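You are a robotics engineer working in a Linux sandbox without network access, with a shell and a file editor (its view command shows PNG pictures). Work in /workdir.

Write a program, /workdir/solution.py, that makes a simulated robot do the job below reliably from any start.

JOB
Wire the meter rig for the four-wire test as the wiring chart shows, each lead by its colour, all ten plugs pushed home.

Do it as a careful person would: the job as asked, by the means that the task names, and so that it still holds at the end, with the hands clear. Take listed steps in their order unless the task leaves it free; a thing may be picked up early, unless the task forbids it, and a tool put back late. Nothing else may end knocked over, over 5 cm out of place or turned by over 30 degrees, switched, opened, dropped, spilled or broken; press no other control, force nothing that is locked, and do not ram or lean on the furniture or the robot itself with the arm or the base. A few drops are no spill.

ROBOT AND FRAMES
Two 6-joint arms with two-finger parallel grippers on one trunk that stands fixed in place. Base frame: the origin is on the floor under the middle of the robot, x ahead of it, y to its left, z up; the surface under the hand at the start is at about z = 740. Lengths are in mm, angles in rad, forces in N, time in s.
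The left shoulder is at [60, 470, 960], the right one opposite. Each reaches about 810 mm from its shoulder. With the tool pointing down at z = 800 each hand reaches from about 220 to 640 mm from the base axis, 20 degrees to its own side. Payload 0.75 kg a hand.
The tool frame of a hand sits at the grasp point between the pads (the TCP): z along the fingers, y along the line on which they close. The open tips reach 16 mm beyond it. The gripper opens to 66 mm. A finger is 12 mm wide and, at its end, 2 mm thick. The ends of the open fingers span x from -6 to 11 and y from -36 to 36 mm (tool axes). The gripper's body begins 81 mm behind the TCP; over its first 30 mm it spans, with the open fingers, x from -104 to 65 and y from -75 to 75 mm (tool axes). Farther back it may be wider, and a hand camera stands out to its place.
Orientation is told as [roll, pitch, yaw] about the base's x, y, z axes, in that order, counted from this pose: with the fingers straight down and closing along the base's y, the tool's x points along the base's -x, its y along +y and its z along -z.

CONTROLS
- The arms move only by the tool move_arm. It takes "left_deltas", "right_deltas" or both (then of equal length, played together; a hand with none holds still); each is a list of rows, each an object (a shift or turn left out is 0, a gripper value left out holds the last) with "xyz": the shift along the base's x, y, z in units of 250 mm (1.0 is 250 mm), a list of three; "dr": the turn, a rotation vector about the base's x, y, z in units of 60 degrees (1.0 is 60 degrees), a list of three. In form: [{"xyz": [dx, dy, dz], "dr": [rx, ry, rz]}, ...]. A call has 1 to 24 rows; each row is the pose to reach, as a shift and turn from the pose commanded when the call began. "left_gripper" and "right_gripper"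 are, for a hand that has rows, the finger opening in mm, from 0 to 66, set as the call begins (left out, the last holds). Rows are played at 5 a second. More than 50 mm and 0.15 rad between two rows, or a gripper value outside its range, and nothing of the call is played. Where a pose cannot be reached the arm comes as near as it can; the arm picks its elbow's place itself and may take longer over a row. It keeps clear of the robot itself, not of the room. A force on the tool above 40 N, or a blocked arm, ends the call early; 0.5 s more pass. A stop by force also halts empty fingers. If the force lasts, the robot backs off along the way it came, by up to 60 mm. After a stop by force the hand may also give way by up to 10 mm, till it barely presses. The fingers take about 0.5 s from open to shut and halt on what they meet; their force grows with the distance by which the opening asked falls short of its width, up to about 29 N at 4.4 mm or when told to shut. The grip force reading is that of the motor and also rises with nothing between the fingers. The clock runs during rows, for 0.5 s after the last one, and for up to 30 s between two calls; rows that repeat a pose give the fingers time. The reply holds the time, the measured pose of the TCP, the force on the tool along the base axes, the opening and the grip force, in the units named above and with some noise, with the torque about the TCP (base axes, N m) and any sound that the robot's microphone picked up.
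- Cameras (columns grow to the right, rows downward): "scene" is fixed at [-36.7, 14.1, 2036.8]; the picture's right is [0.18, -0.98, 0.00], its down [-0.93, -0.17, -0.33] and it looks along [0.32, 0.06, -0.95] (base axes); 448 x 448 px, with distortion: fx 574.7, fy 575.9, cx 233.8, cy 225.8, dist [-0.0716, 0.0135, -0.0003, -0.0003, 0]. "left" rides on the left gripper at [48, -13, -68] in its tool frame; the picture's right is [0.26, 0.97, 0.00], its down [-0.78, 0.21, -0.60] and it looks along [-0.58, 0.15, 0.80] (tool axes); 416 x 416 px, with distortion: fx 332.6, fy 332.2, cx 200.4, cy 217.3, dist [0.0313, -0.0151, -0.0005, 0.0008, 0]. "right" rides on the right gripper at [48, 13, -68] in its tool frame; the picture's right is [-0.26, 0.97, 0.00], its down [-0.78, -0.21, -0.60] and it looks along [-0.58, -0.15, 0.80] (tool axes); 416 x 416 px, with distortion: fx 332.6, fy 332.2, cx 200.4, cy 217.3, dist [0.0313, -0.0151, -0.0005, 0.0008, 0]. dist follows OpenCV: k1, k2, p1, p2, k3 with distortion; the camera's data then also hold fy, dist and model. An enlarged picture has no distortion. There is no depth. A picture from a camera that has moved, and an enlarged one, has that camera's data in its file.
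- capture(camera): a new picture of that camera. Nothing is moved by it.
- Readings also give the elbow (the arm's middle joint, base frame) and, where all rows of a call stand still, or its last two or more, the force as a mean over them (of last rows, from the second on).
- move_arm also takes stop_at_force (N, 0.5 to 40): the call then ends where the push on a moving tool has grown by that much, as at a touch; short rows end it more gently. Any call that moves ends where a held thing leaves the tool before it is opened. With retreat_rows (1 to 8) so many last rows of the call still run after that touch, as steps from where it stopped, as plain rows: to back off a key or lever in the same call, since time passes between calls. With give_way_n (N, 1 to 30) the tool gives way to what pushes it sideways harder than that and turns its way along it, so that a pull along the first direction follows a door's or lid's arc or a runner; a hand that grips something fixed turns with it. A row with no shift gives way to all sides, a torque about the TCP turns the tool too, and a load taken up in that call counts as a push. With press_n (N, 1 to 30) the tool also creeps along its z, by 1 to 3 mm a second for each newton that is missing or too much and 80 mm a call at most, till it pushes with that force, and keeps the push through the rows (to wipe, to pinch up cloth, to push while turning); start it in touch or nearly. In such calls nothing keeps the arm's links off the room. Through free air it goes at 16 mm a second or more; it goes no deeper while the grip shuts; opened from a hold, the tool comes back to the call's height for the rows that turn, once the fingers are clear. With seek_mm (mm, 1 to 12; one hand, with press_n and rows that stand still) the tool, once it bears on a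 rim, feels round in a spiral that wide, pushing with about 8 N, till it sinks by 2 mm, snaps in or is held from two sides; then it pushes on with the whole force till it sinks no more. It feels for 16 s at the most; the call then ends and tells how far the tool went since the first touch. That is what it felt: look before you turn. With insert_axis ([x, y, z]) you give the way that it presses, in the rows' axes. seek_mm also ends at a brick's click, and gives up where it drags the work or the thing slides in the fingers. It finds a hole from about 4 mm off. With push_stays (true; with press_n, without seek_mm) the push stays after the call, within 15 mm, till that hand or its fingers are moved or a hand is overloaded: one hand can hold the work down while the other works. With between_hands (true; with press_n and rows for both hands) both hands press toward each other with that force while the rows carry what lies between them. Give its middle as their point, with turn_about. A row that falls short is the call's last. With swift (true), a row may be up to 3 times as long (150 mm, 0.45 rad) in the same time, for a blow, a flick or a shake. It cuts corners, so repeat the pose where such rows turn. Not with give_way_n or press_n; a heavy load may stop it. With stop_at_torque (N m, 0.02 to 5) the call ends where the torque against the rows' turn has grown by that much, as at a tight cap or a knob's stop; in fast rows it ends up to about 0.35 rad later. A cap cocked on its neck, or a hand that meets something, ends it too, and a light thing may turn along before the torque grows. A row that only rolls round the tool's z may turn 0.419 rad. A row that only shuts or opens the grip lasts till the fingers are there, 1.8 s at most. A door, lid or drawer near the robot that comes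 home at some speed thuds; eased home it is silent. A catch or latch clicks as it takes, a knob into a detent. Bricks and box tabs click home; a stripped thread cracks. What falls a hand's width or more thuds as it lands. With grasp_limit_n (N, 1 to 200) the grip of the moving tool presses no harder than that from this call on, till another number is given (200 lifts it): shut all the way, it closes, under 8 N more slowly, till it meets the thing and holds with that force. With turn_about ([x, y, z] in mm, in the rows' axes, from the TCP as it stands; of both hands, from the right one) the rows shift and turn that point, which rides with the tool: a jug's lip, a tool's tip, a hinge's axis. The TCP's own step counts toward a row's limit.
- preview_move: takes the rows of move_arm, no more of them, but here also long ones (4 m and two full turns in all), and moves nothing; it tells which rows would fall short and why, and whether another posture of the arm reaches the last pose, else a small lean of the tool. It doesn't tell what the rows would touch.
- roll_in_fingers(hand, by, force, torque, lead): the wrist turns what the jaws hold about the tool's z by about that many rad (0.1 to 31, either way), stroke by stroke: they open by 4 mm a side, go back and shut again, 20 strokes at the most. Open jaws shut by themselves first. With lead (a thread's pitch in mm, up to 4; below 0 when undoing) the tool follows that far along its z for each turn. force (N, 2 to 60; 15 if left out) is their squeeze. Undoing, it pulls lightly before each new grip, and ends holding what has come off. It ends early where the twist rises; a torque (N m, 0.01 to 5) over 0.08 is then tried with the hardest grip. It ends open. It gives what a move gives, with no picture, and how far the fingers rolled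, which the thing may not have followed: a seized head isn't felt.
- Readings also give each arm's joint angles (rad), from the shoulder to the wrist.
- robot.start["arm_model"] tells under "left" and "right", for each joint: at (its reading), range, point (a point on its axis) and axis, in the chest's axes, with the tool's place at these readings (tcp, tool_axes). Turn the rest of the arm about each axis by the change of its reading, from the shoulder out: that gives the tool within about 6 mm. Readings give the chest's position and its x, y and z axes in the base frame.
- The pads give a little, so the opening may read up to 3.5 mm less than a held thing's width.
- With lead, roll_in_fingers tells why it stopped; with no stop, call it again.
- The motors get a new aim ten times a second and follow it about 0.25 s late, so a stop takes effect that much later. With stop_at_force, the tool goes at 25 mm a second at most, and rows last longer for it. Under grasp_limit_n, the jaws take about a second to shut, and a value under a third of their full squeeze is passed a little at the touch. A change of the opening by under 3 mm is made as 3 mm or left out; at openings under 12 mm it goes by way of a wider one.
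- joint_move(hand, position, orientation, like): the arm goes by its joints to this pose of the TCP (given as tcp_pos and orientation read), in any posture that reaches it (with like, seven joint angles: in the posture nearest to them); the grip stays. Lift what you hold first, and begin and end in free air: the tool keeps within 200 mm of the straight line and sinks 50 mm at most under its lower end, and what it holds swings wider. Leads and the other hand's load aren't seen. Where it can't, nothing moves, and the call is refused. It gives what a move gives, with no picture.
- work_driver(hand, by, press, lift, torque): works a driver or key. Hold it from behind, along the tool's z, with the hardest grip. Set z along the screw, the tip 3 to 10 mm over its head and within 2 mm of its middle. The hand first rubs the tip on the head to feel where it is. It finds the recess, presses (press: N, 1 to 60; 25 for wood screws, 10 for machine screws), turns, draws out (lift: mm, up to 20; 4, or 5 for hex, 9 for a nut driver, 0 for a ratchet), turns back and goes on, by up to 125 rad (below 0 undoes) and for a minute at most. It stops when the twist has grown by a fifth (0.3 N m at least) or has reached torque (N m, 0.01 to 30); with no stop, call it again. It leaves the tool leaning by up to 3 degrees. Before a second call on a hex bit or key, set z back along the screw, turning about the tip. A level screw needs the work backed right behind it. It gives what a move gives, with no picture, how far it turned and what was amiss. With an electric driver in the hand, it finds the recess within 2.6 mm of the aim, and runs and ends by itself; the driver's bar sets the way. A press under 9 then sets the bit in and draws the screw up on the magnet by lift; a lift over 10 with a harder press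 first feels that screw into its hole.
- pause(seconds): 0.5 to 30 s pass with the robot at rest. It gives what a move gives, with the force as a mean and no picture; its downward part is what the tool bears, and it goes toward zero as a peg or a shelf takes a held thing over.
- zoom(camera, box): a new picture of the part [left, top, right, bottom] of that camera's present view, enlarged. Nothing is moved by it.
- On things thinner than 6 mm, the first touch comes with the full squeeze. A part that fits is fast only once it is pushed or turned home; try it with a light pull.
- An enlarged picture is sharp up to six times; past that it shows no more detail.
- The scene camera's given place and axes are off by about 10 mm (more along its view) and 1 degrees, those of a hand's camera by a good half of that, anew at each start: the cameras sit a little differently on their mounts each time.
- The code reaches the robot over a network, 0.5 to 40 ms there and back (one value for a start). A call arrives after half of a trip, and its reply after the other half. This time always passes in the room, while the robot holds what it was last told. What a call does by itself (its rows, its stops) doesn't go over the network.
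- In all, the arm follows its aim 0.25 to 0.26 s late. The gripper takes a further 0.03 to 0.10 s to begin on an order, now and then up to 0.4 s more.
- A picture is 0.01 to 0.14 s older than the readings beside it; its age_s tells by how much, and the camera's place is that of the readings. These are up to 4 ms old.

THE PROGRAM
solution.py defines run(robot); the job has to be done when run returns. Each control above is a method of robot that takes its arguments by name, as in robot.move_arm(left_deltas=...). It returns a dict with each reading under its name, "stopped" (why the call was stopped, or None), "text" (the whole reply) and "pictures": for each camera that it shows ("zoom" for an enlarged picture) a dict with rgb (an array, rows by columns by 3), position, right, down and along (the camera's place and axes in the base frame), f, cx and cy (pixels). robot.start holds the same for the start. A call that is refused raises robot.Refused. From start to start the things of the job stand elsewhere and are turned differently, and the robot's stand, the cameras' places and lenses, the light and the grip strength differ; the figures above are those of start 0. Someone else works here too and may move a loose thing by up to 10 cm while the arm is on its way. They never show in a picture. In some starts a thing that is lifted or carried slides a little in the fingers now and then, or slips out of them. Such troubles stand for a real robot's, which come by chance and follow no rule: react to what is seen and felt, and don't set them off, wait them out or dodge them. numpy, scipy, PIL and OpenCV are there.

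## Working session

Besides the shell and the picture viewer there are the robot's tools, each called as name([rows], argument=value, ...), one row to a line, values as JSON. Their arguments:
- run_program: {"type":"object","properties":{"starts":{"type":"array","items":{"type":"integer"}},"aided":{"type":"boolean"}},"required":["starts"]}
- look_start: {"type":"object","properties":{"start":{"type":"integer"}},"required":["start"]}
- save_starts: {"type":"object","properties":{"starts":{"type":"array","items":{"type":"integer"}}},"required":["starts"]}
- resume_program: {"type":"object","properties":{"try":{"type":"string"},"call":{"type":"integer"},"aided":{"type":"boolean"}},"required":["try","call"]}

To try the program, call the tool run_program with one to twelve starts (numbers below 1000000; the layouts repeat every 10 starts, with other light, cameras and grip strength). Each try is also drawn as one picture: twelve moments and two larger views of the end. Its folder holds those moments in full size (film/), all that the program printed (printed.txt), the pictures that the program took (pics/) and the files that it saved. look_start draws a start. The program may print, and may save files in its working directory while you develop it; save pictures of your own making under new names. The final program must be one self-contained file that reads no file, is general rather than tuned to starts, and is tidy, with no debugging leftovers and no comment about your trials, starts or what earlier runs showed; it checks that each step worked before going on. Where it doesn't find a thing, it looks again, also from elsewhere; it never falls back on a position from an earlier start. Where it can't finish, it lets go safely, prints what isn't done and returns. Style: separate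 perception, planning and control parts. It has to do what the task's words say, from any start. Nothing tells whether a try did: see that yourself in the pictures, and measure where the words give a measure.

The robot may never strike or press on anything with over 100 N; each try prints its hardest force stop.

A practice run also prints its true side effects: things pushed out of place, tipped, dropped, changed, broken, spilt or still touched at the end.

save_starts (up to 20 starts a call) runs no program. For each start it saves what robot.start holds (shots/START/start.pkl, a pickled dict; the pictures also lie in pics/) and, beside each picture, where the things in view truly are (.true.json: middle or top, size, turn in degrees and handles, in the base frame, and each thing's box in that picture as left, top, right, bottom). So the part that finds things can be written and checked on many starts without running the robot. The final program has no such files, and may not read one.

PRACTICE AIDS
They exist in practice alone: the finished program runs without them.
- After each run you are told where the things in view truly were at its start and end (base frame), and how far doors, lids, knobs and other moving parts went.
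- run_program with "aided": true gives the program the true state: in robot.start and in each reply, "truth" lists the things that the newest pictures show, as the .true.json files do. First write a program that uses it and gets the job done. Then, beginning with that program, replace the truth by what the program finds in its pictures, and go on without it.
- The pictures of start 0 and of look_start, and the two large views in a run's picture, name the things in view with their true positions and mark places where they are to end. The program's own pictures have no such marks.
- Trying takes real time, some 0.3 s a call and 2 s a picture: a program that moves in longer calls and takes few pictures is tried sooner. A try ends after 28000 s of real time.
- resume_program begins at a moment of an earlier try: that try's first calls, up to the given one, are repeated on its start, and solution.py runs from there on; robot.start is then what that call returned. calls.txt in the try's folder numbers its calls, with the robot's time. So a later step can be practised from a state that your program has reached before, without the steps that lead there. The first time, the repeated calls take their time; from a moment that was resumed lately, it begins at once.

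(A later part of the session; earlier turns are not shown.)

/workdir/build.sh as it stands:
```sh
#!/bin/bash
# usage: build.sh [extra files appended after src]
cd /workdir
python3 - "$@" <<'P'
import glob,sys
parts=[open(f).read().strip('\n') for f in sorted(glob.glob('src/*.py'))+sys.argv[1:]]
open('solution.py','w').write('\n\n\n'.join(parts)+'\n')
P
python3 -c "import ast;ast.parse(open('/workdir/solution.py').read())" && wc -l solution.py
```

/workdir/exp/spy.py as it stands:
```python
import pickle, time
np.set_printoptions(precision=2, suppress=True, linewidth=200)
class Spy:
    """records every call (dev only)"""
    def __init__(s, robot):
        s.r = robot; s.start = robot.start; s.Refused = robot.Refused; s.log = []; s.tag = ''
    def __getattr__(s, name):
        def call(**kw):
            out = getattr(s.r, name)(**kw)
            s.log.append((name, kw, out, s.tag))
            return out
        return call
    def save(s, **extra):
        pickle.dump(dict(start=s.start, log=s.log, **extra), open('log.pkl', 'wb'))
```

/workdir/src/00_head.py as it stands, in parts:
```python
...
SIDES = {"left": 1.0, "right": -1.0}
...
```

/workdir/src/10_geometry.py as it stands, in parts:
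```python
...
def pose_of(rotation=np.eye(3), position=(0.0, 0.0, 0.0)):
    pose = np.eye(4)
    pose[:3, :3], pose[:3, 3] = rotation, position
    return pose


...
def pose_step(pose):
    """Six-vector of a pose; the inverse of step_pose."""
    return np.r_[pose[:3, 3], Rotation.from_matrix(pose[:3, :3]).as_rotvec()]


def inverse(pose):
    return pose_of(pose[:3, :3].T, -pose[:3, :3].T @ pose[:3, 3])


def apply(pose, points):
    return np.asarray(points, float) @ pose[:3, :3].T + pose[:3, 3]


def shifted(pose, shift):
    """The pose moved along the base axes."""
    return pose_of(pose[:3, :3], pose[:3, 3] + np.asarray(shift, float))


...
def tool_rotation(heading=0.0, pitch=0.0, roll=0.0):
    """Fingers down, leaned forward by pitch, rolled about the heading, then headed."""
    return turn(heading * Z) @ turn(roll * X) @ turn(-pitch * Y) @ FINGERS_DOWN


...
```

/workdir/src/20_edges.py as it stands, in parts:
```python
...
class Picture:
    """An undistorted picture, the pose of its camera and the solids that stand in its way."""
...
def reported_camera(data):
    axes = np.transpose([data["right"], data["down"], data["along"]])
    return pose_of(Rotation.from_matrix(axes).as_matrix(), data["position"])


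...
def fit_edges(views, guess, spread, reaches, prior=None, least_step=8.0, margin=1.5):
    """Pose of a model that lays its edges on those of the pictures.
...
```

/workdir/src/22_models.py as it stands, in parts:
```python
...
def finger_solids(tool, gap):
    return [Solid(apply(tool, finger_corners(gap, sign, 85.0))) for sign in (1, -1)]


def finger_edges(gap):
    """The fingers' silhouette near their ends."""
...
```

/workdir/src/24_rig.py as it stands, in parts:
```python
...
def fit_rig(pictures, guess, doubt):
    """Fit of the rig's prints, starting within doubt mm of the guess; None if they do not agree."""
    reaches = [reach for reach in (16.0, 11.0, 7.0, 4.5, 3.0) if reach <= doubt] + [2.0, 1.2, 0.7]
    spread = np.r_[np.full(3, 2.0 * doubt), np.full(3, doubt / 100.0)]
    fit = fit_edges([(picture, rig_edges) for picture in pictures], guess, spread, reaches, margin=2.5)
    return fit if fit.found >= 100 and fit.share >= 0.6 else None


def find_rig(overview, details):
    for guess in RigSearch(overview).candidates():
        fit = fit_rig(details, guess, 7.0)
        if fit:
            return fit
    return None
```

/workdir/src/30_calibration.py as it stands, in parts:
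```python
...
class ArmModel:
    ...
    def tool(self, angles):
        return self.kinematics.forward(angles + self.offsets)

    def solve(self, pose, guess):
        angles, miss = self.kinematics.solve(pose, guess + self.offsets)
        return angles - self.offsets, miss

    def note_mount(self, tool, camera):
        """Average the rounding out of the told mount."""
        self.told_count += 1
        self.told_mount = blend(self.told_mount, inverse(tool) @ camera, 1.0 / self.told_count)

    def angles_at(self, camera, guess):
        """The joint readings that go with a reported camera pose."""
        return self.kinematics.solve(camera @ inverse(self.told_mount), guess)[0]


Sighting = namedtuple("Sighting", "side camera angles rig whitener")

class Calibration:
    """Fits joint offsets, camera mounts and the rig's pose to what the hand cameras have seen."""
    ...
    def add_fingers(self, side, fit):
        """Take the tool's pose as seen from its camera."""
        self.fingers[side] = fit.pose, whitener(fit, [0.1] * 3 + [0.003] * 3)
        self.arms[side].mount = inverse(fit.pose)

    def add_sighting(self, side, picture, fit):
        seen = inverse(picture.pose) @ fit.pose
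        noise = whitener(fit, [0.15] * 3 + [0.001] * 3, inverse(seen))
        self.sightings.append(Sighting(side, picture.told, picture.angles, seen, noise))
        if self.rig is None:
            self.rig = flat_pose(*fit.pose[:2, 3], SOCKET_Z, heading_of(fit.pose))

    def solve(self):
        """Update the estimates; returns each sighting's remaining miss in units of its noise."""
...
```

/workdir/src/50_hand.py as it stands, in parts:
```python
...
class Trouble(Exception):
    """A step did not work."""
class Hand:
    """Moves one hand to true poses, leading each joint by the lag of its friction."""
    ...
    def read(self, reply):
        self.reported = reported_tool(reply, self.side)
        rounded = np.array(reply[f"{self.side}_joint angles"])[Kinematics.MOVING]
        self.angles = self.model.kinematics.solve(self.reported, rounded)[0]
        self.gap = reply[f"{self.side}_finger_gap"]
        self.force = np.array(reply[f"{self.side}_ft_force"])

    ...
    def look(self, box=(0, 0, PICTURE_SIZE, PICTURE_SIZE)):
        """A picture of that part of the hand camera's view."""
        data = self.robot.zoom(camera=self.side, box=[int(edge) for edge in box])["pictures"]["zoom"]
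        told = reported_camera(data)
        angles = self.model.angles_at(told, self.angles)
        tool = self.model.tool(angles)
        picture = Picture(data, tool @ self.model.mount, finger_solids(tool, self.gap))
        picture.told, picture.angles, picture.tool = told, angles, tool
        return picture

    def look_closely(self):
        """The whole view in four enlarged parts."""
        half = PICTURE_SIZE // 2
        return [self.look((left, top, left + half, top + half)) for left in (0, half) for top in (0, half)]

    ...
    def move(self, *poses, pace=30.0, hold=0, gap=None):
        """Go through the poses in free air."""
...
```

View /workdir/my/scenes0.png

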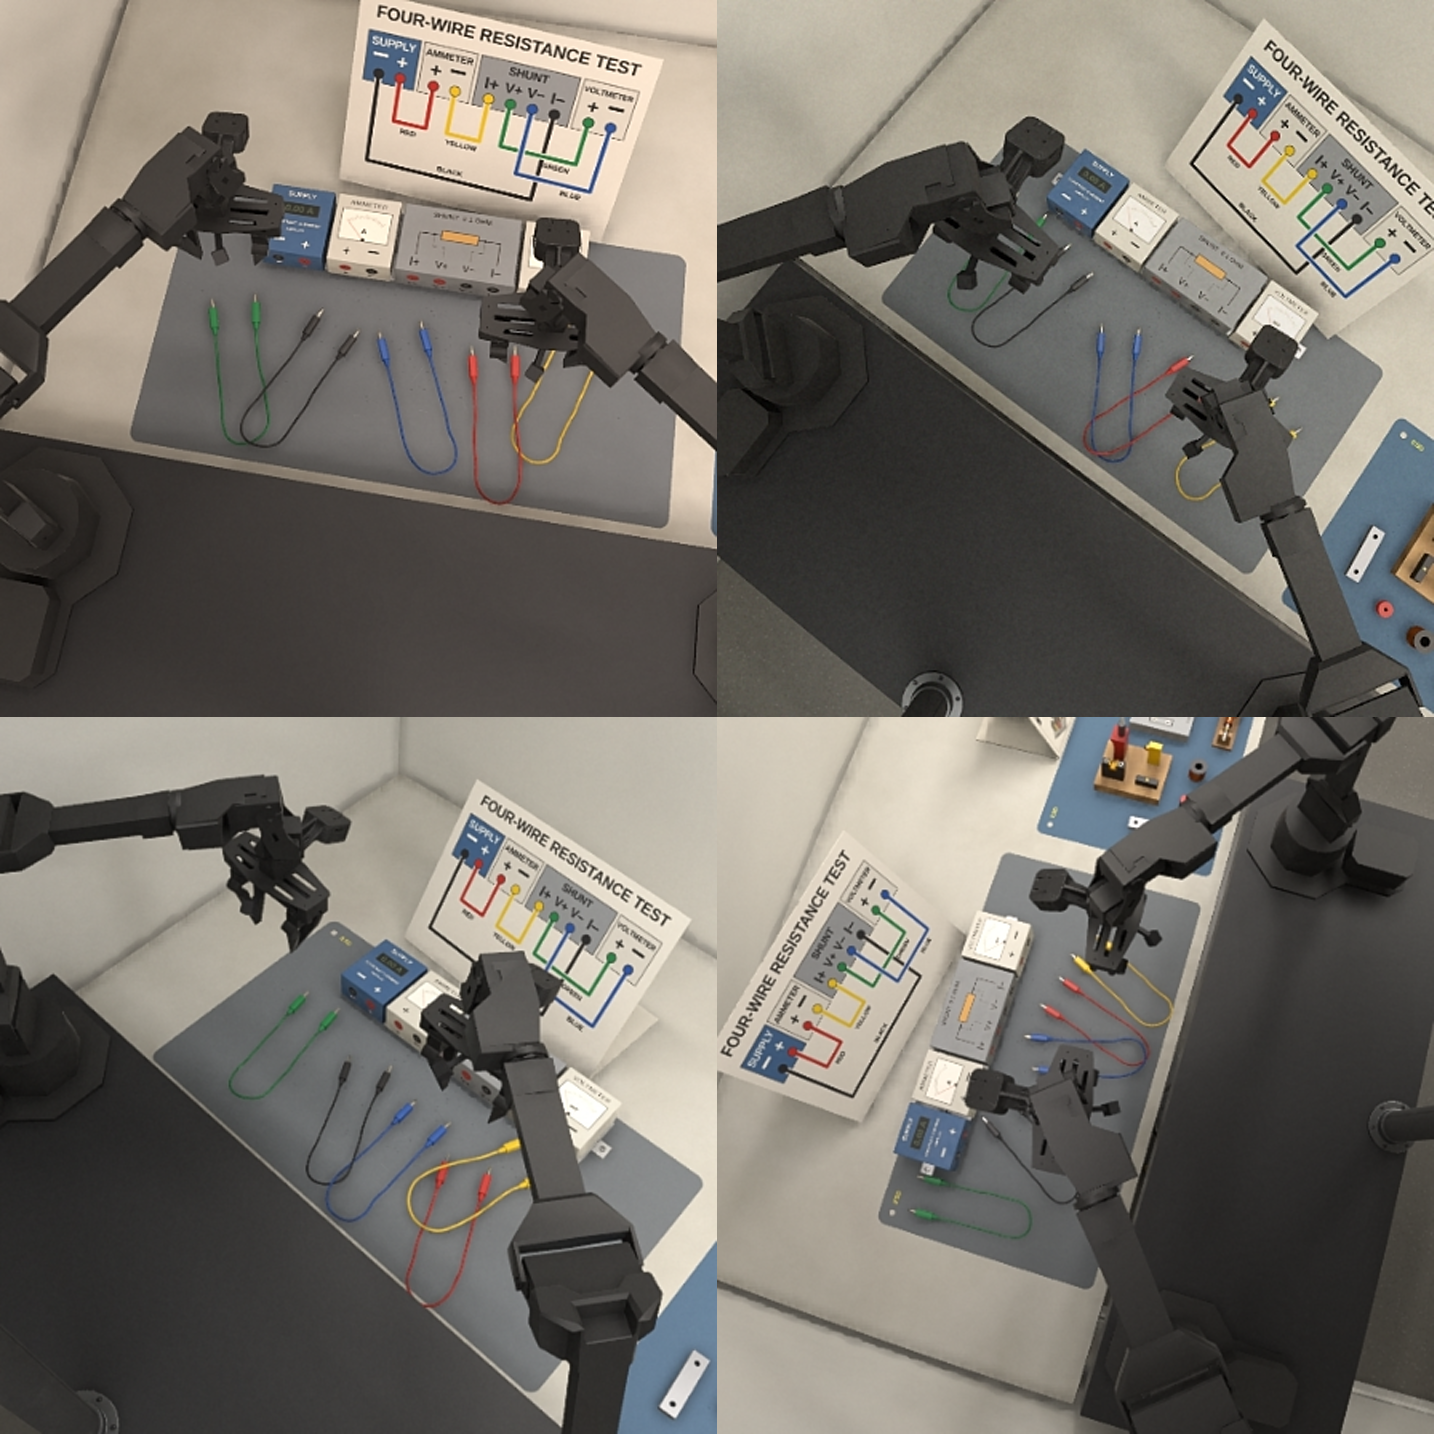

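```bash
cd /workdir
python3 - <<'E'
import re
p='src/50_hand.py'; s=open(p).read()
old=s[s.index('        told = reported_camera(data)\n'):s.index('    def look_closely')]
s=s.replace(old,'        return HandPicture(data, self.model, self.angles, self.gap)\n\n')
open(p,'w').write(s)
p='src/30_calibration.py'; s=open(p).read()
s=s.replace('''Sighting = namedtuple''','''class HandPicture(Picture):
    """A picture of a hand's camera, placed by the model of its arm."""

    def __init__(self, data, model, angles, gap):
        self.data, self.told = data, reported_camera(data)
        self.angles = model.angles_at(self.told, angles)
        self.tool = model.tool(self.angles)
        super().__init__(data, self.tool @ model.mount, finger_solids(self.tool, gap))


def fit_fingers(overview, details, gap, mount):
    """Fit of the tool's pose in its camera's frame; None if the fingers do not stand out."""
    spread, pose = [8.0] * 3 + [0.012] * 3, inverse(mount)
    for pictures, reaches in (([overview], (14, 10, 6, 4, 2, 1)), (details, (2, 1, 0.6, 0.4, 0.4))):
        views = [(Picture(picture.data, np.eye(4)), finger_edges(gap)) for picture in pictures]
        fit = fit_edges(views, pose, spread, reaches, prior=inverse(mount))
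        pose = fit.pose
    return fit if fit.found >= 150 and fit.share >= 0.9 else None


Sighting = namedtuple''')
open(p,'w').write(s)
p='src/24_rig.py'; s=open(p).read()
s=s.replace("fit.found >= 100 and fit.share >= 0.6","fit.found >= 100 and fit.share >= 0.75")
open(p,'w').write(s)
E
cat > src/60_bench.py <<'E'
# ======================================================================
# Control: looking round the bench
# ======================================================================


def side_pose(side, x, y, z, heading=0.0, pitch=0.0, roll=0.0):
    """A tool pose given in degrees for the left hand, mirrored for the right one."""
    sign = SIDES[side]
    return pose_of(tool_rotation(*np.radians([sign * heading, pitch, -sign * roll])), (x, sign * y, z))


class Bench:
    """Both hands, and what their cameras have found out."""

    PARK = (330, 330, 980, 0, 6)
    FINGER_VIEWS = ((400, 330, 980, 17, 35), (400, 380, 1020, 35, 50), (380, 330, 900, 0, -15))
    SEARCH_VIEWS = ((350, 160, 920, -9, 14), (330, 60, 950, -12, 17), (380, 280, 950, -30, 14))
    RIG_VIEWS = ((-90, 150, 90, 0, 15, 0), (-50, 190, 55, -20, 25, 0), (-40, 110, 110, 20, 5, 0),
                 (-130, 60, 60, -25, 20, 0), (-45, 30, 55, 0, 25, 20), (-45, -40, 55, 0, 25, 30),
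                 (-140, -20, 70, 10, 30, 5), (-45, 100, 50, 0, 15, 25), (-65, 180, 50, 0, 15, 0))

    def __init__(self, robot):
        self.calibration = Calibration(robot.start)
        self.hands = {side: Hand(robot, side, self.calibration.arms[side]) for side in SIDES}

    def park(self, hand):
        hand.move(side_pose(hand.side, *self.PARK))

    def calibrate(self):
        for hand in self.hands.values():
            self.see_fingers(hand)
        for hand in self.hands.values():
            self.search_rig(hand)
            self.see_rig(hand)
            self.park(hand)

    def see_fingers(self, hand):
        for view in self.FINGER_VIEWS:
            hand.move(side_pose(hand.side, *view), gap=66.0, hold=1)
            fit = fit_fingers(hand.look(), hand.look_closely(), hand.gap, hand.model.mount)
            debug('fingers', hand.side, fit and (fit.found, fit.share))
            if fit:
                return self.calibration.add_fingers(hand.side, fit)
        raise Trouble(f"the {hand.side} camera does not show its fingers")

    def search_rig(self, hand):
        for view in self.SEARCH_VIEWS:
            hand.move(side_pose(hand.side, *view), hold=2)
            details = hand.look_closely()
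            fit = find_rig(hand.look(), details)
            debug('search', hand.side, fit and (fit.found, fit.share))
            if fit:
                self.calibration.add_sighting(hand.side, details[0], fit)
                return self.calibration.solve()
        raise Trouble(f"the {hand.side} camera does not find the rig")

    def see_rig(self, hand):
        """Sight the rig from many postures, which tells the joints' offsets."""
        calibration = self.calibration
        for view in self.RIG_VIEWS:
            pose = shifted(calibration.rig @ side_pose(hand.side, *view), -0.7 * calibration.rig[1, 3] * Y)
            angles, miss = hand.model.solve(pose, hand.angles)
            if miss > 0.1 or angles[2] < 0.7:
                debug('skip', view)
                continue
            hand.move(pose, hold=2)
            details = hand.look_closely()
            hand.model.note_mount(hand.reported, details[0].told)
            fit = fit_rig(details, calibration.rig, 7.0) or fit_rig(details, calibration.rig, 16.0)
            debug(' view', fit and (fit.found, round(fit.share, 2), (apply(fit.pose, inverse(calibration.rig)[:3, :3] @ (pose[:3, 3] - calibration.rig[:3, 3]) * Y) - apply(calibration.rig, inverse(calibration.rig)[:3, :3] @ (pose[:3, 3] - calibration.rig[:3, 3]) * Y))))
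            if fit:
                calibration.add_sighting(hand.side, details[0], fit)
                misses = calibration.solve()
        debug('misses', misses, 'offsets', np.degrees(hand.model.offsets), 'rig', pose_step(calibration.rig) * [1, 1, 1, 57.3, 57.3, 57.3])
E
cat >> exp/spy.py <<'E'
def debug(*a): print(*a)
E
cat > exp/e11.py <<'E'
def run(robot):
    robot = Spy(robot); b = Bench(robot); cal = b.calibration
    try:
        t = time.process_time(); b.calibrate(); print('cpu', time.process_time() - t, 'clock', b.hands['right'].reply['clock'])
        for h in b.hands.values():
            for name, v in [('outer', (420, 290, 960, -8, -8)), ('inner', (400, 70, 950, -8, 0)), ('near', (300, 130, 960, -8, -12)), ('chart', (400, 120, 1030, -20, 42))]:
                h.move(side_pose(h.side, *v), hold=2)
                robot.tag = name; h.look(); h.look_closely(); robot.tag = ''
            b.park(h)
    finally:
        robot.save(cal=(cal.rig, {s: (a.offsets, a.mount, a.told_mount) for s, a in cal.arms.items()}))
E
./build.sh exp/spy.py exp/e11.py
```

```text
927 solution.py
```

run_program(starts=[1,2,3,6,14,15,17,19], aided=true)

```text
start 1: the program ran to its end; ended at 90 s after 172 calls; force stops 0; side effects: none; picture: runs/013_start1/film.png
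truly, at the start (base frame, mm): black patch lead middle [334.0, 277.0, 742.0]; black plug middle [459.0, 277.0, 746.0], turned -105.0 degrees; black plug middle [443.0, 215.0, 746.0], turned -105.0 degrees; red patch lead middle [301.0, 11.0, 744.0]; red plug middle [430.0, -5.0, 746.0], turned -110.0 degrees; red plug middle [399.0, -61.0, 746.0], turned -112.0 degrees; yellow patch lead middle [334.0, -150.0, 742.0]; yellow plug middle [459.0, -162.0, 746.0], turned -110.0 degrees; yellow plug middle [436.0, -222.0, 746.0], turned -110.0 degrees; green patch lead middle [359.0, 362.0, 742.0]; green plug middle [479.0, 400.0, 746.0], turned -87.0 degrees; green plug middle [482.0, 336.0, 746.0], turned -87.0 degrees; blue patch lead middle [295.0, 38.0, 744.0]; blue plug middle [381.0, 127.0, 746.0], turned -57.0 degrees; blue plug middle [415.0, 76.0, 746.0], turned -61.0 degrees; steel bridge middle [355.0, -435.0, 745.0], turned -86.0 degrees
truly, at the end (base frame, mm): black patch lead middle [334.0, 277.0, 742.0]; black plug middle [459.0, 277.0, 746.0], turned -105.0 degrees; black plug middle [443.0, 215.0, 746.0], turned -105.0 degrees; red patch lead middle [301.0, 11.0, 744.0]; red plug middle [430.0, -5.0, 746.0], turned -110.0 degrees; red plug middle [399.0, -61.0, 746.0], turned -112.0 degrees; yellow patch lead middle [334.0, -150.0, 742.0]; yellow plug middle [459.0, -162.0, 746.0], turned -110.0 degrees; yellow plug middle [436.0, -222.0, 746.0], turned -110.0 degrees; green patch lead middle [359.0, 362.0, 742.0]; green plug middle [479.0, 400.0, 746.0], turned -87.0 degrees; green plug middle [482.0, 336.0, 746.0], turned -87.0 degrees; blue patch lead middle [295.0, 38.0, 744.0]; blue plug middle [381.0, 127.0, 746.0], turned -57.0 degrees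; blue plug middle [415.0, 76.0, 746.0], turned -61.0 degrees; steel bridge middle [355.0, -435.0, 745.0], turned -86.0 degrees
fingers left (280, 1.0)
fingers right (264, 0.9962264150943396)
search left (986, 0.9969666329625885)
 view (715, 1.0, array([ 0.33,  0.74, -0.09]))
 view (681, 0.99, array([-0.23,  1.07,  0.45]))
 view (827, 1.0, array([ 0.67, -0.47,  0.49]))
 view (803, 0.98, array([-1.  ,  0.05, -0.29]))
 view (539, 1.0, array([-0.28,  0.42, -0.49]))
 view (712, 0.99, array([-0.03,  0.35, -0.2 ]))
 view (814, 0.94, array([ 0.11, -0.21,  0.5 ]))
 view (633, 0.99, array([-0.45, -0.1 , -0.21]))
 view (793, 1.0, array([ 0.09, -0.21, -0.39]))
misses [1.64 1.8  0.84 5.54 3.32 1.82 2.77 4.02 3.08 2.33] offsets [-0.   -0.07  0.06  0.99 -2.77  1.78] rig [522.13  99.63 775.03   0.01  -0.06  -0.24]
search right None
search right (875, 0.9988584474885844)
 view (579, 0.99, array([0.31, 1.13, 0.11]))
 view None
 view (503, 0.96, array([-0.12,  0.51, -0.4 ]))
 view (894, 0.99, array([-0.65, -0.6 , -0.34]))
 view (670, 1.0, array([-1.08, -0.01, -1.22]))
 view (618, 0.99, array([-1.09, -0.11, -0.47]))
 view (828, 0.96, array([-1.18, -0.02, -0.34]))
 view (648, 0.99, array([ 0.68,  0.21, -0.01]))
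 view (322, 1.0, array([-0.17, -0.19,  0.63]))
misses [2.3  1.74 2.32 5.06 4.42 2.19 3.55 5.4  3.27 3.51 2.74 2.41 5.28 4.27 2.93 3.46 4.36 4.27 3.34] offsets [ 0.7   0.28 -0.29 -4.69  0.91 -1.2 ] rig [518.4   93.59 776.11  -0.04  -0.06  -0.74]
cpu 5.67127137 clock 64.8

start 2: the program ran to its end; ended at 84 s after 166 calls; force stops 0; side effects: none; picture: runs/013_start2/film.png
truly, at the start (base frame, mm): black patch lead middle [312.0, 97.0, 743.0]; black plug middle [408.0, 177.0, 746.0], turned -62.0 degrees; black plug middle [436.0, 120.0, 746.0], turned -71.0 degrees; red patch lead middle [280.0, -133.0, 742.0]; red plug middle [377.0, -53.0, 746.0], turned -66.0 degrees; red plug middle [404.0, -112.0, 746.0], turned -66.0 degrees; yellow patch lead middle [362.0, -91.0, 747.0]; yellow plug middle [486.0, -104.0, 746.0], turned -113.0 degrees; yellow plug middle [461.0, -163.0, 746.0], turned -113.0 degrees; green patch lead middle [337.0, 279.0, 742.0]; green plug middle [451.0, 331.0, 746.0], turned -80.0 degrees; green plug middle [462.0, 268.0, 746.0], turned -80.0 degrees; blue patch lead middle [296.0, 20.0, 743.0]; blue plug middle [414.0, 56.0, 746.0], turned -87.0 degrees; blue plug middle [420.0, -7.0, 746.0], turned -90.0 degrees
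truly, at the end (base frame, mm): black patch lead middle [312.0, 97.0, 743.0]; black plug middle [408.0, 177.0, 746.0], turned -62.0 degrees; black plug middle [436.0, 120.0, 746.0], turned -71.0 degrees; red patch lead middle [280.0, -133.0, 742.0]; red plug middle [377.0, -53.0, 746.0], turned -66.0 degrees; red plug middle [404.0, -112.0, 746.0], turned -66.0 degrees; yellow patch lead middle [362.0, -91.0, 747.0]; yellow plug middle [486.0, -104.0, 746.0], turned -113.0 degrees; yellow plug middle [461.0, -163.0, 746.0], turned -113.0 degrees; green patch lead middle [337.0, 279.0, 742.0]; green plug middle [451.0, 331.0, 746.0], turned -80.0 degrees; green plug middle [462.0, 268.0, 746.0], turned -80.0 degrees; blue patch lead middle [296.0, 20.0, 743.0]; blue plug middle [414.0, 56.0, 746.0], turned -87.0 degrees; blue plug middle [420.0, -7.0, 746.0], turned -90.0 degrees; steel bridge middle [355.0, -485.0, 745.0], turned -86.0 degrees
fingers left (265, 0.9851301115241635)
fingers right (271, 0.9926739926739927)
search left (1046, 0.9952426260704091)
 view (830, 1.0, array([-0.03,  0.09,  0.4 ]))
 view (778, 0.99, array([-0.12,  1.12,  0.27]))
 view (842, 1.0, array([-0.38, -0.45, -0.17]))
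 view (954, 1.0, array([-0.52,  0.36, -0.09]))
 view (662, 1.0, array([-0.37,  0.57, -0.44]))
 view (620, 1.0, array([-0.22,  0.18, -0.38]))
 view (882, 0.99, array([ 0.34, -0.15,  0.2 ]))
 view (722, 0.99, array([-0.14, -0.15, -0.05]))
 view (630, 1.0, array([-0.01, -0.45,  0.05]))
misses [1.84 1.93 2.5  4.63 2.79 2.76 2.9  2.91 3.24 2.29] offsets [-0.   -0.2   0.17 -1.67  1.31  0.03] rig [513.12  57.75 776.29   0.01  -0.09   0.45]
search right (578, 0.9203821656050956)
 view (589, 0.98, array([0.72, 1.66, 2.63]))
 view (559, 0.97, array([-0.41, -0.77,  0.24]))
 view (715, 1.0, array([0.62, 0.61, 0.99]))
 view (702, 0.91, array([-0.36,  0.28, -0.39]))
 view (555, 0.98, array([ 0.39, -0.14,  0.33]))
 view (747, 1.0, array([ 0.05, -0.18,  0.07]))
 view (684, 0.8, array([-0.22,  0.36,  0.1 ]))
 view (741, 0.98, array([-0.03,  0.33,  0.37]))
 view (513, 0.97, array([0.13, 0.36, 0.32]))
misses [1.39 2.34 2.59 4.73 2.44 2.73 2.73 2.69 3.11 2.5  3.8  1.67 3.4  2.1  4.39 1.55 1.28 4.65 2.   3.82] offsets [-1.25 -0.48  0.51  3.62  1.38 -2.75] rig [509.07  53.02 775.55   0.04  -0.2   -0.17]
cpu 4.745828514 clock 59.6

start 3: the program ran to its end; ended at 90 s after 166 calls; force stops 0; side effects: none; picture: runs/013_start3/film.png
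truly, at the start (base frame, mm): black patch lead middle [357.0, 236.0, 742.0]; black plug middle [477.0, 199.0, 746.0], turned -122.0 degrees; black plug middle [443.0, 145.0, 746.0], turned -122.0 degrees; red patch lead middle [311.0, -39.0, 743.0]; red plug middle [435.0, -48.0, 746.0], turned -106.0 degrees; red plug middle [417.0, -110.0, 746.0], turned -109.0 degrees; yellow patch lead middle [287.0, -130.0, 742.0]; yellow plug middle [409.0, -158.0, 746.0], turned -118.0 degrees; yellow plug middle [379.0, -215.0, 746.0], turned -118.0 degrees; green patch lead middle [432.0, 350.0, 742.0]; green plug middle [552.0, 388.0, 746.0], turned -87.0 degrees; green plug middle [555.0, 325.0, 746.0], turned -87.0 degrees; blue patch lead middle [311.0, 8.0, 744.0]; blue plug middle [412.0, 65.0, 746.0], turned -81.0 degrees; blue plug middle [445.0, 9.0, 746.0], turned -79.0 degrees
truly, at the end (base frame, mm): black patch lead middle [357.0, 236.0, 742.0]; black plug middle [477.0, 199.0, 746.0], turned -122.0 degrees; black plug middle [443.0, 145.0, 746.0], turned -122.0 degrees; red patch lead middle [311.0, -39.0, 743.0]; red plug middle [435.0, -48.0, 746.0], turned -106.0 degrees; red plug middle [417.0, -110.0, 746.0], turned -109.0 degrees; yellow patch lead middle [287.0, -130.0, 742.0]; yellow plug middle [409.0, -158.0, 746.0], turned -118.0 degrees; yellow plug middle [379.0, -215.0, 746.0], turned -118.0 degrees; green patch lead middle [432.0, 350.0, 742.0]; green plug middle [552.0, 388.0, 746.0], turned -87.0 degrees; green plug middle [555.0, 325.0, 746.0], turned -87.0 degrees; blue patch lead middle [311.0, 8.0, 744.0]; blue plug middle [412.0, 65.0, 746.0], turned -81.0 degrees; blue plug middle [445.0, 9.0, 746.0], turned -79.0 degrees;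 steel bridge middle [355.0, -485.0, 745.0], turned -86.0 degrees
fingers left (282, 1.0)
fingers right (279, 0.9964285714285714)
search left (945, 0.9947368421052631)
 view (802, 1.0, array([0.19, 4.29, 0.1 ]))
 view (715, 0.99, array([0.08, 0.72, 0.66]))
 view (830, 1.0, array([-0.06, -0.31, -0.07]))
 view (881, 0.99, array([-1.1 ,  0.28, -0.58]))
 view (636, 1.0, array([-0.13,  0.38, -0.35]))
 view (605, 0.99, array([ 0.06,  0.08, -0.54]))
 view (807, 0.95, array([ 0.05, -0.12, -0.04]))
 view (732, 0.99, array([ 0.07, -0.43,  0.09]))
 view (608, 1.0, array([ 0.04, -0.04,  0.28]))
misses [1.44 1.24 2.21 4.31 3.3  2.17 2.89 3.5  3.05 1.91] offsets [-0.   -0.32  0.26  0.69 -0.94  3.99] rig [515.13  50.16 775.33   0.1   -0.15  -0.23]
search right (692, 0.9914040114613181)
 view (591, 0.99, array([0.52, 0.44, 0.67]))
 view (587, 0.98, array([-0.47, -0.98,  0.45]))
 view (704, 1.0, array([1.23, 1.33, 0.43]))
 view (803, 0.96, array([ 0.14, -0.47, -0.75]))
 view (515, 1.0, array([ 0.1 , -0.07, -0.44]))
 view (755, 1.0, array([-0.02, -0.21, -0.2 ]))
 view (737, 0.91, array([-0.09,  0.53,  0.03]))
 view (673, 0.99, array([-0.16,  0.18, -0.06]))
 view (568, 0.99, array([-0.25,  0.25,  0.19]))
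misses [1.22 1.48 2.42 4.46 2.61 1.93 2.41 2.96 2.88 1.94 2.36 2.12 2.64 3.71 3.24 1.17 1.42 4.33 1.67 3.09] offsets [ 0.15 -0.22 -0.42  0.25 -1.01 -0.69] rig [519.29  53.62 778.49  -0.05  -0.47   0.21]
cpu 4.86088297 clock 63.5

start 6: the program ran to its end; ended at 88 s after 172 calls; force stops 0; side effects: none; picture: runs/013_start6/film.png
truly, at the start (base frame, mm): black patch lead middle [296.0, 127.0, 742.0]; black plug middle [398.0, 199.0, 746.0], turned -69.0 degrees; black plug middle [420.0, 140.0, 746.0], turned -69.0 degrees; red patch lead middle [257.0, -133.0, 742.0]; red plug middle [354.0, -53.0, 746.0], turned -65.0 degrees; red plug middle [380.0, -111.0, 746.0], turned -65.0 degrees; yellow patch lead middle [321.0, -291.0, 742.0]; yellow plug middle [401.0, -194.0, 746.0], turned -54.0 degrees; yellow plug middle [438.0, -246.0, 746.0], turned -54.0 degrees; green patch lead middle [259.0, 314.0, 742.0]; green plug middle [384.0, 330.0, 746.0], turned -98.0 degrees; green plug middle [375.0, 266.0, 746.0], turned -98.0 degrees; blue patch lead middle [270.0, 76.0, 744.0]; blue plug middle [394.0, 98.0, 746.0], turned -94.0 degrees; blue plug middle [388.0, 35.0, 746.0], turned -95.0 degrees
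truly, at the end (base frame, mm): black patch lead middle [296.0, 127.0, 742.0]; black plug middle [398.0, 199.0, 746.0], turned -69.0 degrees; black plug middle [420.0, 140.0, 746.0], turned -69.0 degrees; red patch lead middle [257.0, -133.0, 742.0]; red plug middle [354.0, -53.0, 746.0], turned -65.0 degrees; red plug middle [380.0, -111.0, 746.0], turned -65.0 degrees; yellow patch lead middle [321.0, -291.0, 742.0]; yellow plug middle [401.0, -194.0, 746.0], turned -54.0 degrees; yellow plug middle [438.0, -246.0, 746.0], turned -54.0 degrees; green patch lead middle [259.0, 314.0, 742.0]; green plug middle [384.0, 330.0, 746.0], turned -98.0 degrees; green plug middle [375.0, 266.0, 746.0], turned -98.0 degrees; blue patch lead middle [270.0, 76.0, 744.0]; blue plug middle [394.0, 98.0, 746.0], turned -94.0 degrees; blue plug middle [388.0, 35.0, 746.0], turned -95.0 degrees; steel bridge middle [305.0, -485.0, 745.0], turned -86.0 degrees
fingers left (314, 1.0)
fingers right (320, 1.0)
search left (782, 0.9961783439490446)
 view (728, 1.0, array([ 0.15,  1.43, -0.15]))
 view (671, 1.0, array([0.  , 0.93, 0.02]))
 view (735, 1.0, array([ 0.62,  0.01, -0.37]))
 view (781, 0.99, array([-1.45,  0.71, -0.73]))
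 view (611, 1.0, array([-0.02,  0.27, -0.41]))
 view (610, 0.99, array([ 0.08,  0.19, -0.36]))
 view (784, 0.96, array([ 0.01, -0.24, -0.21]))
 view (752, 0.99, array([-0.03,  0.02,  0.11]))
 view (564, 0.99, array([-0.01, -0.02,  0.39]))
misses [1.5  1.07 2.42 5.13 3.26 1.64 2.11 3.24 3.52 1.98] offsets [-0.   -0.54  0.59  1.32 -1.02  3.18] rig [462.96  48.93 775.19   0.06  -0.12  -0.39]
search right None
search right (845, 0.9988179669030733)
 view (600, 1.0, array([0.16, 1.01, 0.09]))
 view (591, 0.99, array([-0.25, -1.67, -0.25]))
 view (693, 1.0, array([0.41, 0.82, 0.04]))
 view (824, 0.98, array([-0.5 , -0.44,  0.02]))
 view (533, 1.0, array([-0.51, -0.07, -0.42]))
 view (759, 1.0, array([-0.23, -0.36,  0.1 ]))
 view (764, 1.0, array([-0.73,  0.12, -0.32]))
 view (633, 0.99, array([ 0.15,  0.14, -0.11]))
 view (507, 0.99, array([-0.25,  0.13,  0.02]))
misses [1.43 0.93 2.76 4.7  4.11 2.03 2.61 4.26 3.99 2.2  1.55 3.02 2.86 4.59 3.35 2.11 1.78 3.02 2.   2.44] offsets [ 0.55  0.47 -0.52 -2.41  0.73 -0.18] rig [465.02  49.93 775.12   0.08  -0.06  -0.09]
cpu 5.586270509 clock 63.3

start 14: the program ran to its end; ended at 84 s after 166 calls; force stops 0; side effects: none; picture: runs/013_start14/film.png
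truly, at the start (base frame, mm): black patch lead middle [286.0, 156.0, 742.0]; black plug middle [400.0, 178.0, 746.0], turned -94.0 degrees; black plug middle [412.0, 136.0, 746.0], turned -94.0 degrees; red patch lead middle [287.0, -59.0, 742.0]; red plug middle [403.0, -12.0, 746.0], turned -83.0 degrees; red plug middle [411.0, -76.0, 746.0], turned -83.0 degrees; yellow patch lead middle [382.0, -252.0, 742.0]; yellow plug middle [488.0, -185.0, 746.0], turned -72.0 degrees; yellow plug middle [508.0, -246.0, 746.0], turned -72.0 degrees; green patch lead middle [351.0, 254.0, 742.0]; green plug middle [467.0, 300.0, 746.0], turned -81.0 degrees; green plug middle [476.0, 237.0, 746.0], turned -88.0 degrees; blue patch lead middle [361.0, 30.0, 742.0]; blue plug middle [481.0, 67.0, 746.0], turned -88.0 degrees; blue plug middle [483.0, 3.0, 746.0], turned -88.0 degrees; wiring chart middle [771.0, 28.0, 873.0], turned -98.0 degrees
truly, at the end (base frame, mm): black patch lead middle [286.0, 156.0, 742.0]; black plug middle [400.0, 178.0, 746.0], turned -94.0 degrees; black plug middle [412.0, 136.0, 746.0], turned -94.0 degrees; red patch lead middle [287.0, -59.0, 742.0]; red plug middle [403.0, -12.0, 746.0], turned -83.0 degrees; red plug middle [411.0, -76.0, 746.0], turned -83.0 degrees; yellow patch lead middle [382.0, -252.0, 742.0]; yellow plug middle [488.0, -185.0, 746.0], turned -72.0 degrees; yellow plug middle [508.0, -246.0, 746.0], turned -72.0 degrees; green patch lead middle [351.0, 254.0, 742.0]; green plug middle [467.0, 300.0, 746.0], turned -81.0 degrees; green plug middle [476.0, 237.0, 746.0], turned -88.0 degrees; blue patch lead middle [361.0, 30.0, 742.0]; blue plug middle [481.0, 67.0, 746.0], turned -88.0 degrees; blue plug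 middle [483.0, 3.0, 746.0], turned -88.0 degrees; steel bridge middle [355.0, -485.0, 745.0], turned -86.0 degrees
fingers left (280, 1.0)
fingers right (283, 0.9964788732394366)
search left (902, 0.9955849889624724)
 view (774, 1.0, array([-0.41, -1.35, -0.2 ]))
 view (748, 0.99, array([-0.71, -0.01,  0.51]))
 view (783, 1.0, array([-0.38, -0.47,  0.2 ]))
 view (839, 1.0, array([-0.76,  0.36, -0.38]))
 view (586, 1.0, array([-0.09,  0.47, -0.18]))
 view (661, 1.0, array([-0.13,  0.29, -0.13]))
 view (709, 0.98, array([ 0.32, -0.26,  0.24]))
 view (619, 0.98, array([-0.35, -0.23,  0.08]))
 view (574, 0.99, array([-0.14,  0.01, -0.02]))
misses [1.16 2.08 2.13 4.38 2.27 2.18 2.27 3.56 1.99 2.2 ] offsets [-0.   -0.04  0.13 -3.81  1.74 -1.93] rig [516.16  64.45 775.36  -0.01  -0.06   1.21]
search right (555, 0.9946236559139785)
 view (596, 0.99, array([ 0.05, -0.15,  0.24]))
 view (575, 0.99, array([ 0.05, -0.32,  0.72]))
 view (711, 1.0, array([ 0.15,  0.5 , -0.25]))
 view (728, 0.99, array([ 0.1 , -0.35, -0.99]))
 view (624, 1.0, array([-0.24, -0.04, -0.55]))
 view (793, 1.0, array([-0.22, -0.49, -0.54]))
 view (882, 0.98, array([-0.47,  0.09, -0.83]))
 view (696, 0.99, array([ 0.42, -0.41,  0.07]))
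 view None
misses [0.93 2.47 1.44 4.49 1.84 2.19 2.11 3.28 2.03 2.48 2.   1.55 2.33 3.14 3.14 1.59 2.17 2.66 2.13] offsets [-0.46 -0.5  -0.19  2.64  0.95  0.29] rig [510.07  56.09 778.34  -0.18  -0.33   0.28]
cpu 4.426877988 clock 59.2

start 15: the program ran to its end; ended at 84 s after 166 calls; force stops 0; side effects: none; picture: runs/013_start15/film.png
truly, at the start (base frame, mm): black patch lead middle [302.0, 220.0, 742.0]; black plug middle [425.0, 197.0, 746.0], turned -116.0 degrees; black plug middle [397.0, 139.0, 746.0], turned -116.0 degrees; red patch lead middle [291.0, -21.0, 744.0]; red plug middle [412.0, -47.0, 746.0], turned -115.0 degrees; red plug middle [386.0, -106.0, 746.0], turned -117.0 degrees; yellow patch lead middle [415.0, -204.0, 742.0]; yellow plug middle [540.0, -218.0, 746.0], turned -111.0 degrees; yellow plug middle [517.0, -278.0, 746.0], turned -111.0 degrees; green patch lead middle [269.0, 313.0, 742.0]; green plug middle [394.0, 324.0, 746.0], turned -100.0 degrees; green plug middle [383.0, 261.0, 746.0], turned -100.0 degrees; blue patch lead middle [335.0, 49.0, 744.0]; blue plug middle [463.0, 66.0, 746.0], turned -97.0 degrees; blue plug middle [449.0, 4.0, 746.0], turned -100.0 degrees; wiring chart middle [739.0, 44.0, 873.0], turned -90.0 degrees
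truly, at the end (base frame, mm): black patch lead middle [302.0, 220.0, 742.0]; black plug middle [425.0, 197.0, 746.0], turned -116.0 degrees; black plug middle [397.0, 139.0, 746.0], turned -116.0 degrees; red patch lead middle [291.0, -21.0, 744.0]; red plug middle [412.0, -47.0, 746.0], turned -115.0 degrees; red plug middle [386.0, -106.0, 746.0], turned -117.0 degrees; yellow patch lead middle [415.0, -204.0, 742.0]; yellow plug middle [540.0, -218.0, 746.0], turned -111.0 degrees; yellow plug middle [517.0, -278.0, 746.0], turned -111.0 degrees; green patch lead middle [269.0, 313.0, 742.0]; green plug middle [394.0, 324.0, 746.0], turned -100.0 degrees; green plug middle [383.0, 261.0, 746.0], turned -100.0 degrees; blue patch lead middle [335.0, 49.0, 744.0]; blue plug middle [463.0, 66.0, 746.0], turned -97.0 degrees; blue plug middle [449.0, 4.0, 746.0], turned -100.0 degrees; steel bridge middle [355.0, -485.0, 745.0], turned -86.0 degrees
fingers left (274, 1.0)
fingers right (261, 1.0)
search left (939, 0.9957582184517497)
 view (840, 1.0, array([0.39, 0.71, 0.5 ]))
 view (753, 0.99, array([-0.45, -0.18,  0.53]))
 view (782, 1.0, array([-0.24, -0.24, -0.11]))
 view (906, 0.99, array([-0.95,  0.6 , -0.3 ]))
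 view (673, 1.0, array([ 0.14,  0.64, -0.27]))
 view (584, 1.0, array([-0.17,  0.51, -0.35]))
 view (887, 0.99, array([-0.16, -0.03,  0.03]))
 view (702, 0.99, array([-0.08, -0.18,  0.14]))
 view (602, 1.0, array([ 0.1 , -0.12,  0.06]))
misses [2.28 1.49 2.83 4.15 3.34 2.09 2.96 4.42 2.8  2.16] offsets [-0.   -0.19  0.01 -1.13  1.44  0.25] rig [512.26  56.42 776.43   0.04  -0.14   0.34]
search right (683, 0.9941775836972343)
 view (597, 0.99, array([0.43, 1.1 , 0.72]))
 view (571, 0.99, array([ 0.33, -0.82, -0.09]))
 view (692, 1.0, array([0.24, 1.64, 0.59]))
 view (869, 0.98, array([-0.67, -0.91, -0.75]))
 view (631, 1.0, array([-0.58,  0.04, -0.74]))
 view (700, 1.0, array([-0.52, -0.12, -0.01]))
 view (880, 0.93, array([-0.79,  0.42, -0.95]))
 view (730, 0.99, array([ 0.17,  0.08, -0.11]))
 view (478, 0.99, array([0.08, 0.23, 0.23]))
misses [1.49 2.45 1.52 3.98 3.51 2.05 3.16 4.8  3.3  3.16 1.4  2.23 3.15 4.62 5.61 2.07 2.52 4.92 2.23 2.43] offsets [ 0.61 -0.52  0.03 -0.35 -0.79 -2.12] rig [513.75  55.95 778.67  -0.07  -0.4    0.48]
cpu 4.696420388 clock 59.0

start 17: the program ran to its end; ended at 86 s after 166 calls; force stops 0; side effects: none; picture: runs/013_start17/film.png
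truly, at the start (base frame, mm): black patch lead middle [323.0, 110.0, 743.0]; black plug middle [418.0, 192.0, 746.0], turned -61.0 degrees; black plug middle [446.0, 135.0, 746.0], turned -66.0 degrees; red patch lead middle [354.0, -73.0, 742.0]; red plug middle [479.0, -58.0, 746.0], turned -98.0 degrees; red plug middle [470.0, -122.0, 746.0], turned -98.0 degrees; yellow patch lead middle [399.0, -298.0, 742.0]; yellow plug middle [492.0, -214.0, 746.0], turned -63.0 degrees; yellow plug middle [521.0, -271.0, 746.0], turned -63.0 degrees; green patch lead middle [302.0, 313.0, 742.0]; green plug middle [427.0, 321.0, 746.0], turned -101.0 degrees; green plug middle [416.0, 259.0, 746.0], turned -101.0 degrees; blue patch lead middle [307.0, 33.0, 743.0]; blue plug middle [423.0, 52.0, 746.0], turned -100.0 degrees; blue plug middle [432.0, -14.0, 746.0], turned -96.0 degrees; wiring chart middle [755.0, -24.0, 873.0], turned -84.0 degrees
truly, at the end (base frame, mm): black patch lead middle [323.0, 110.0, 743.0]; black plug middle [418.0, 192.0, 746.0], turned -61.0 degrees; black plug middle [446.0, 135.0, 746.0], turned -66.0 degrees; red patch lead middle [354.0, -73.0, 742.0]; red plug middle [479.0, -58.0, 746.0], turned -98.0 degrees; red plug middle [470.0, -122.0, 746.0], turned -98.0 degrees; yellow patch lead middle [399.0, -298.0, 742.0]; yellow plug middle [492.0, -214.0, 746.0], turned -63.0 degrees; yellow plug middle [521.0, -271.0, 746.0], turned -63.0 degrees; green patch lead middle [302.0, 313.0, 742.0]; green plug middle [427.0, 321.0, 746.0], turned -101.0 degrees; green plug middle [416.0, 259.0, 746.0], turned -101.0 degrees; blue patch lead middle [307.0, 33.0, 743.0]; blue plug middle [423.0, 52.0, 746.0], turned -100.0 degrees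; blue plug middle [432.0, -14.0, 746.0], turned -96.0 degrees; steel bridge middle [355.0, -485.0, 745.0], turned -86.0 degrees
fingers left (307, 1.0)
fingers right (297, 1.0)
search left (893, 0.9955406911928651)
 view (679, 0.99, array([-0.4 ,  3.1 , -0.11]))
 view (655, 0.99, array([ 0.36, -0.45, -1.29]))
 view (740, 0.99, array([-0.27,  0.16, -0.11]))
 view (741, 0.99, array([-0.73, -0.41,  0.45]))
 view (618, 1.0, array([-0.39, -0.21, -0.1 ]))
 view (758, 1.0, array([-0.24,  0.18,  0.14]))
 view (862, 0.97, array([-0.13, -0.59,  0.6 ]))
 view (765, 0.99, array([-0.32, -0.02, -0.23]))
 view (559, 0.99, array([-0.3 , -0.01, -0.23]))
misses [1.2  2.43 1.45 4.65 1.73 1.71 2.21 3.17 3.52 2.25] offsets [-0.    0.13  0.34  0.72 -1.43  2.21] rig [514.56  49.28 772.77  -0.13   0.19  -0.34]
search right (652, 0.9939024390243902)
 view (599, 0.99, array([ 0.23, -0.91, -0.07]))
 view (596, 0.99, array([-0.64, -0.88,  0.63]))
 view (705, 1.0, array([0.31, 0.3 , 0.15]))
 view (846, 0.98, array([ 0.37,  0.05, -0.32]))
 view (464, 1.0, array([-0.  , -0.56, -0.12]))
 view (753, 1.0, array([-0.14, -0.2 ,  0.11]))
 view (707, 0.99, array([-0.01, -0.31,  0.76]))
 view (654, 0.99, array([ 0.07,  0.08, -0.15]))
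 view (603, 1.0, array([0.07, 0.42, 0.24]))
misses [1.34 2.47 1.6  4.73 1.91 1.78 2.28 3.28 3.45 2.38 2.05 1.68 2.33 2.75 2.37 2.81 1.84 2.51 1.02 3.35] offsets [-0.94 -0.35  0.53  1.6   0.58  1.4 ] rig [513.83  48.21 773.76  -0.19   0.1   -0.47]
cpu 4.733356131000001 clock 60.9

start 19: the program ran to its end; ended at 90 s after 172 calls; force stops 0; side effects: none; picture: runs/013_start19/film.png
truly, at the start (base frame, mm): black patch lead middle [316.0, 238.0, 743.0]; black plug middle [435.0, 198.0, 746.0], turned -122.0 degrees; black plug middle [398.0, 146.0, 746.0], turned -126.0 degrees; red patch lead middle [360.0, -71.0, 742.0]; red plug middle [485.0, -55.0, 746.0], turned -97.0 degrees; red plug middle [476.0, -118.0, 746.0], turned -97.0 degrees; yellow patch lead middle [282.0, -249.0, 742.0]; yellow plug middle [357.0, -149.0, 746.0], turned -52.0 degrees; yellow plug middle [397.0, -200.0, 746.0], turned -52.0 degrees; green patch lead middle [369.0, 305.0, 743.0]; green plug middle [498.0, 309.0, 746.0], turned -99.0 degrees; green plug middle [477.0, 252.0, 746.0], turned -104.0 degrees; blue patch lead middle [308.0, 37.0, 742.0]; blue plug middle [433.0, 54.0, 746.0], turned -97.0 degrees; blue plug middle [424.0, -10.0, 746.0], turned -97.0 degrees
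truly, at the end (base frame, mm): black patch lead middle [316.0, 238.0, 743.0]; black plug middle [435.0, 198.0, 746.0], turned -122.0 degrees; black plug middle [398.0, 146.0, 746.0], turned -126.0 degrees; red patch lead middle [360.0, -71.0, 742.0]; red plug middle [485.0, -55.0, 746.0], turned -97.0 degrees; red plug middle [476.0, -118.0, 746.0], turned -97.0 degrees; yellow patch lead middle [282.0, -249.0, 742.0]; yellow plug middle [357.0, -149.0, 746.0], turned -52.0 degrees; yellow plug middle [397.0, -200.0, 746.0], turned -52.0 degrees; green patch lead middle [369.0, 305.0, 743.0]; green plug middle [498.0, 309.0, 746.0], turned -99.0 degrees; green plug middle [477.0, 252.0, 746.0], turned -104.0 degrees; blue patch lead middle [308.0, 37.0, 742.0]; blue plug middle [433.0, 54.0, 746.0], turned -97.0 degrees; blue plug middle [424.0, -10.0, 746.0], turned -97.0 degrees; steel bridge middle [355.0, -485.0, 745.0], turned -86.0 degrees
fingers left (264, 1.0)
fingers right (295, 0.9966216216216216)
search left (949, 0.993717277486911)
 view (835, 1.0, array([-0.74, -0.49, -0.28]))
 view (719, 1.0, array([-0.73, -0.23, -0.52]))
 view (781, 1.0, array([0.  , 0.03, 0.54]))
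 view (882, 0.98, array([-1.03, -0.11,  0.57]))
 view (681, 1.0, array([-0.46, -0.04, -0.46]))
 view (603, 1.0, array([-0.12,  0.09,  0.13]))
 view (971, 0.99, array([ 0.15, -0.43,  0.73]))
 view (710, 0.99, array([-0.28, -0.2 , -0.01]))
 view (597, 0.99, array([-0.26, -0.19,  0.06]))
misses [0.82 2.18 2.04 5.09 2.52 2.41 1.52 2.38 3.14 2.05] offsets [-0.    0.2   0.1  -1.97  1.6  -1.23] rig [510.94  57.54 774.28  -0.16   0.15   0.38]
search right None
search right (850, 0.9444444444444444)
 view (589, 0.99, array([4.07, 1.87, 2.02]))
 view (574, 0.99, array([ 1.37, -0.23,  0.61]))
 view (702, 1.0, array([ 0.52,  0.49, -0.26]))
 view (697, 0.92, array([-0.1 , -1.  , -0.63]))
 view (628, 0.99, array([-0.76,  0.4 , -0.1 ]))
 view (756, 1.0, array([-0.41, -0.38, -0.09]))
 view (729, 0.85, array([-0.83, -0.36, -1.03]))
 view (702, 0.99, array([ 0.72, -0.05, -0.02]))
 view None
misses [1.8  3.25 2.11 6.19 3.76 3.11 2.95 3.03 3.7  2.61 7.36 2.   4.8  2.93 6.95 3.03 3.78 7.12 3.04] offsets [ 0.91 -0.23  0.09 -0.6  -1.05  0.52] rig [511.51  56.19 775.2   -0.24  -0.07   0.46]
cpu 5.489490134 clock 64.8
```

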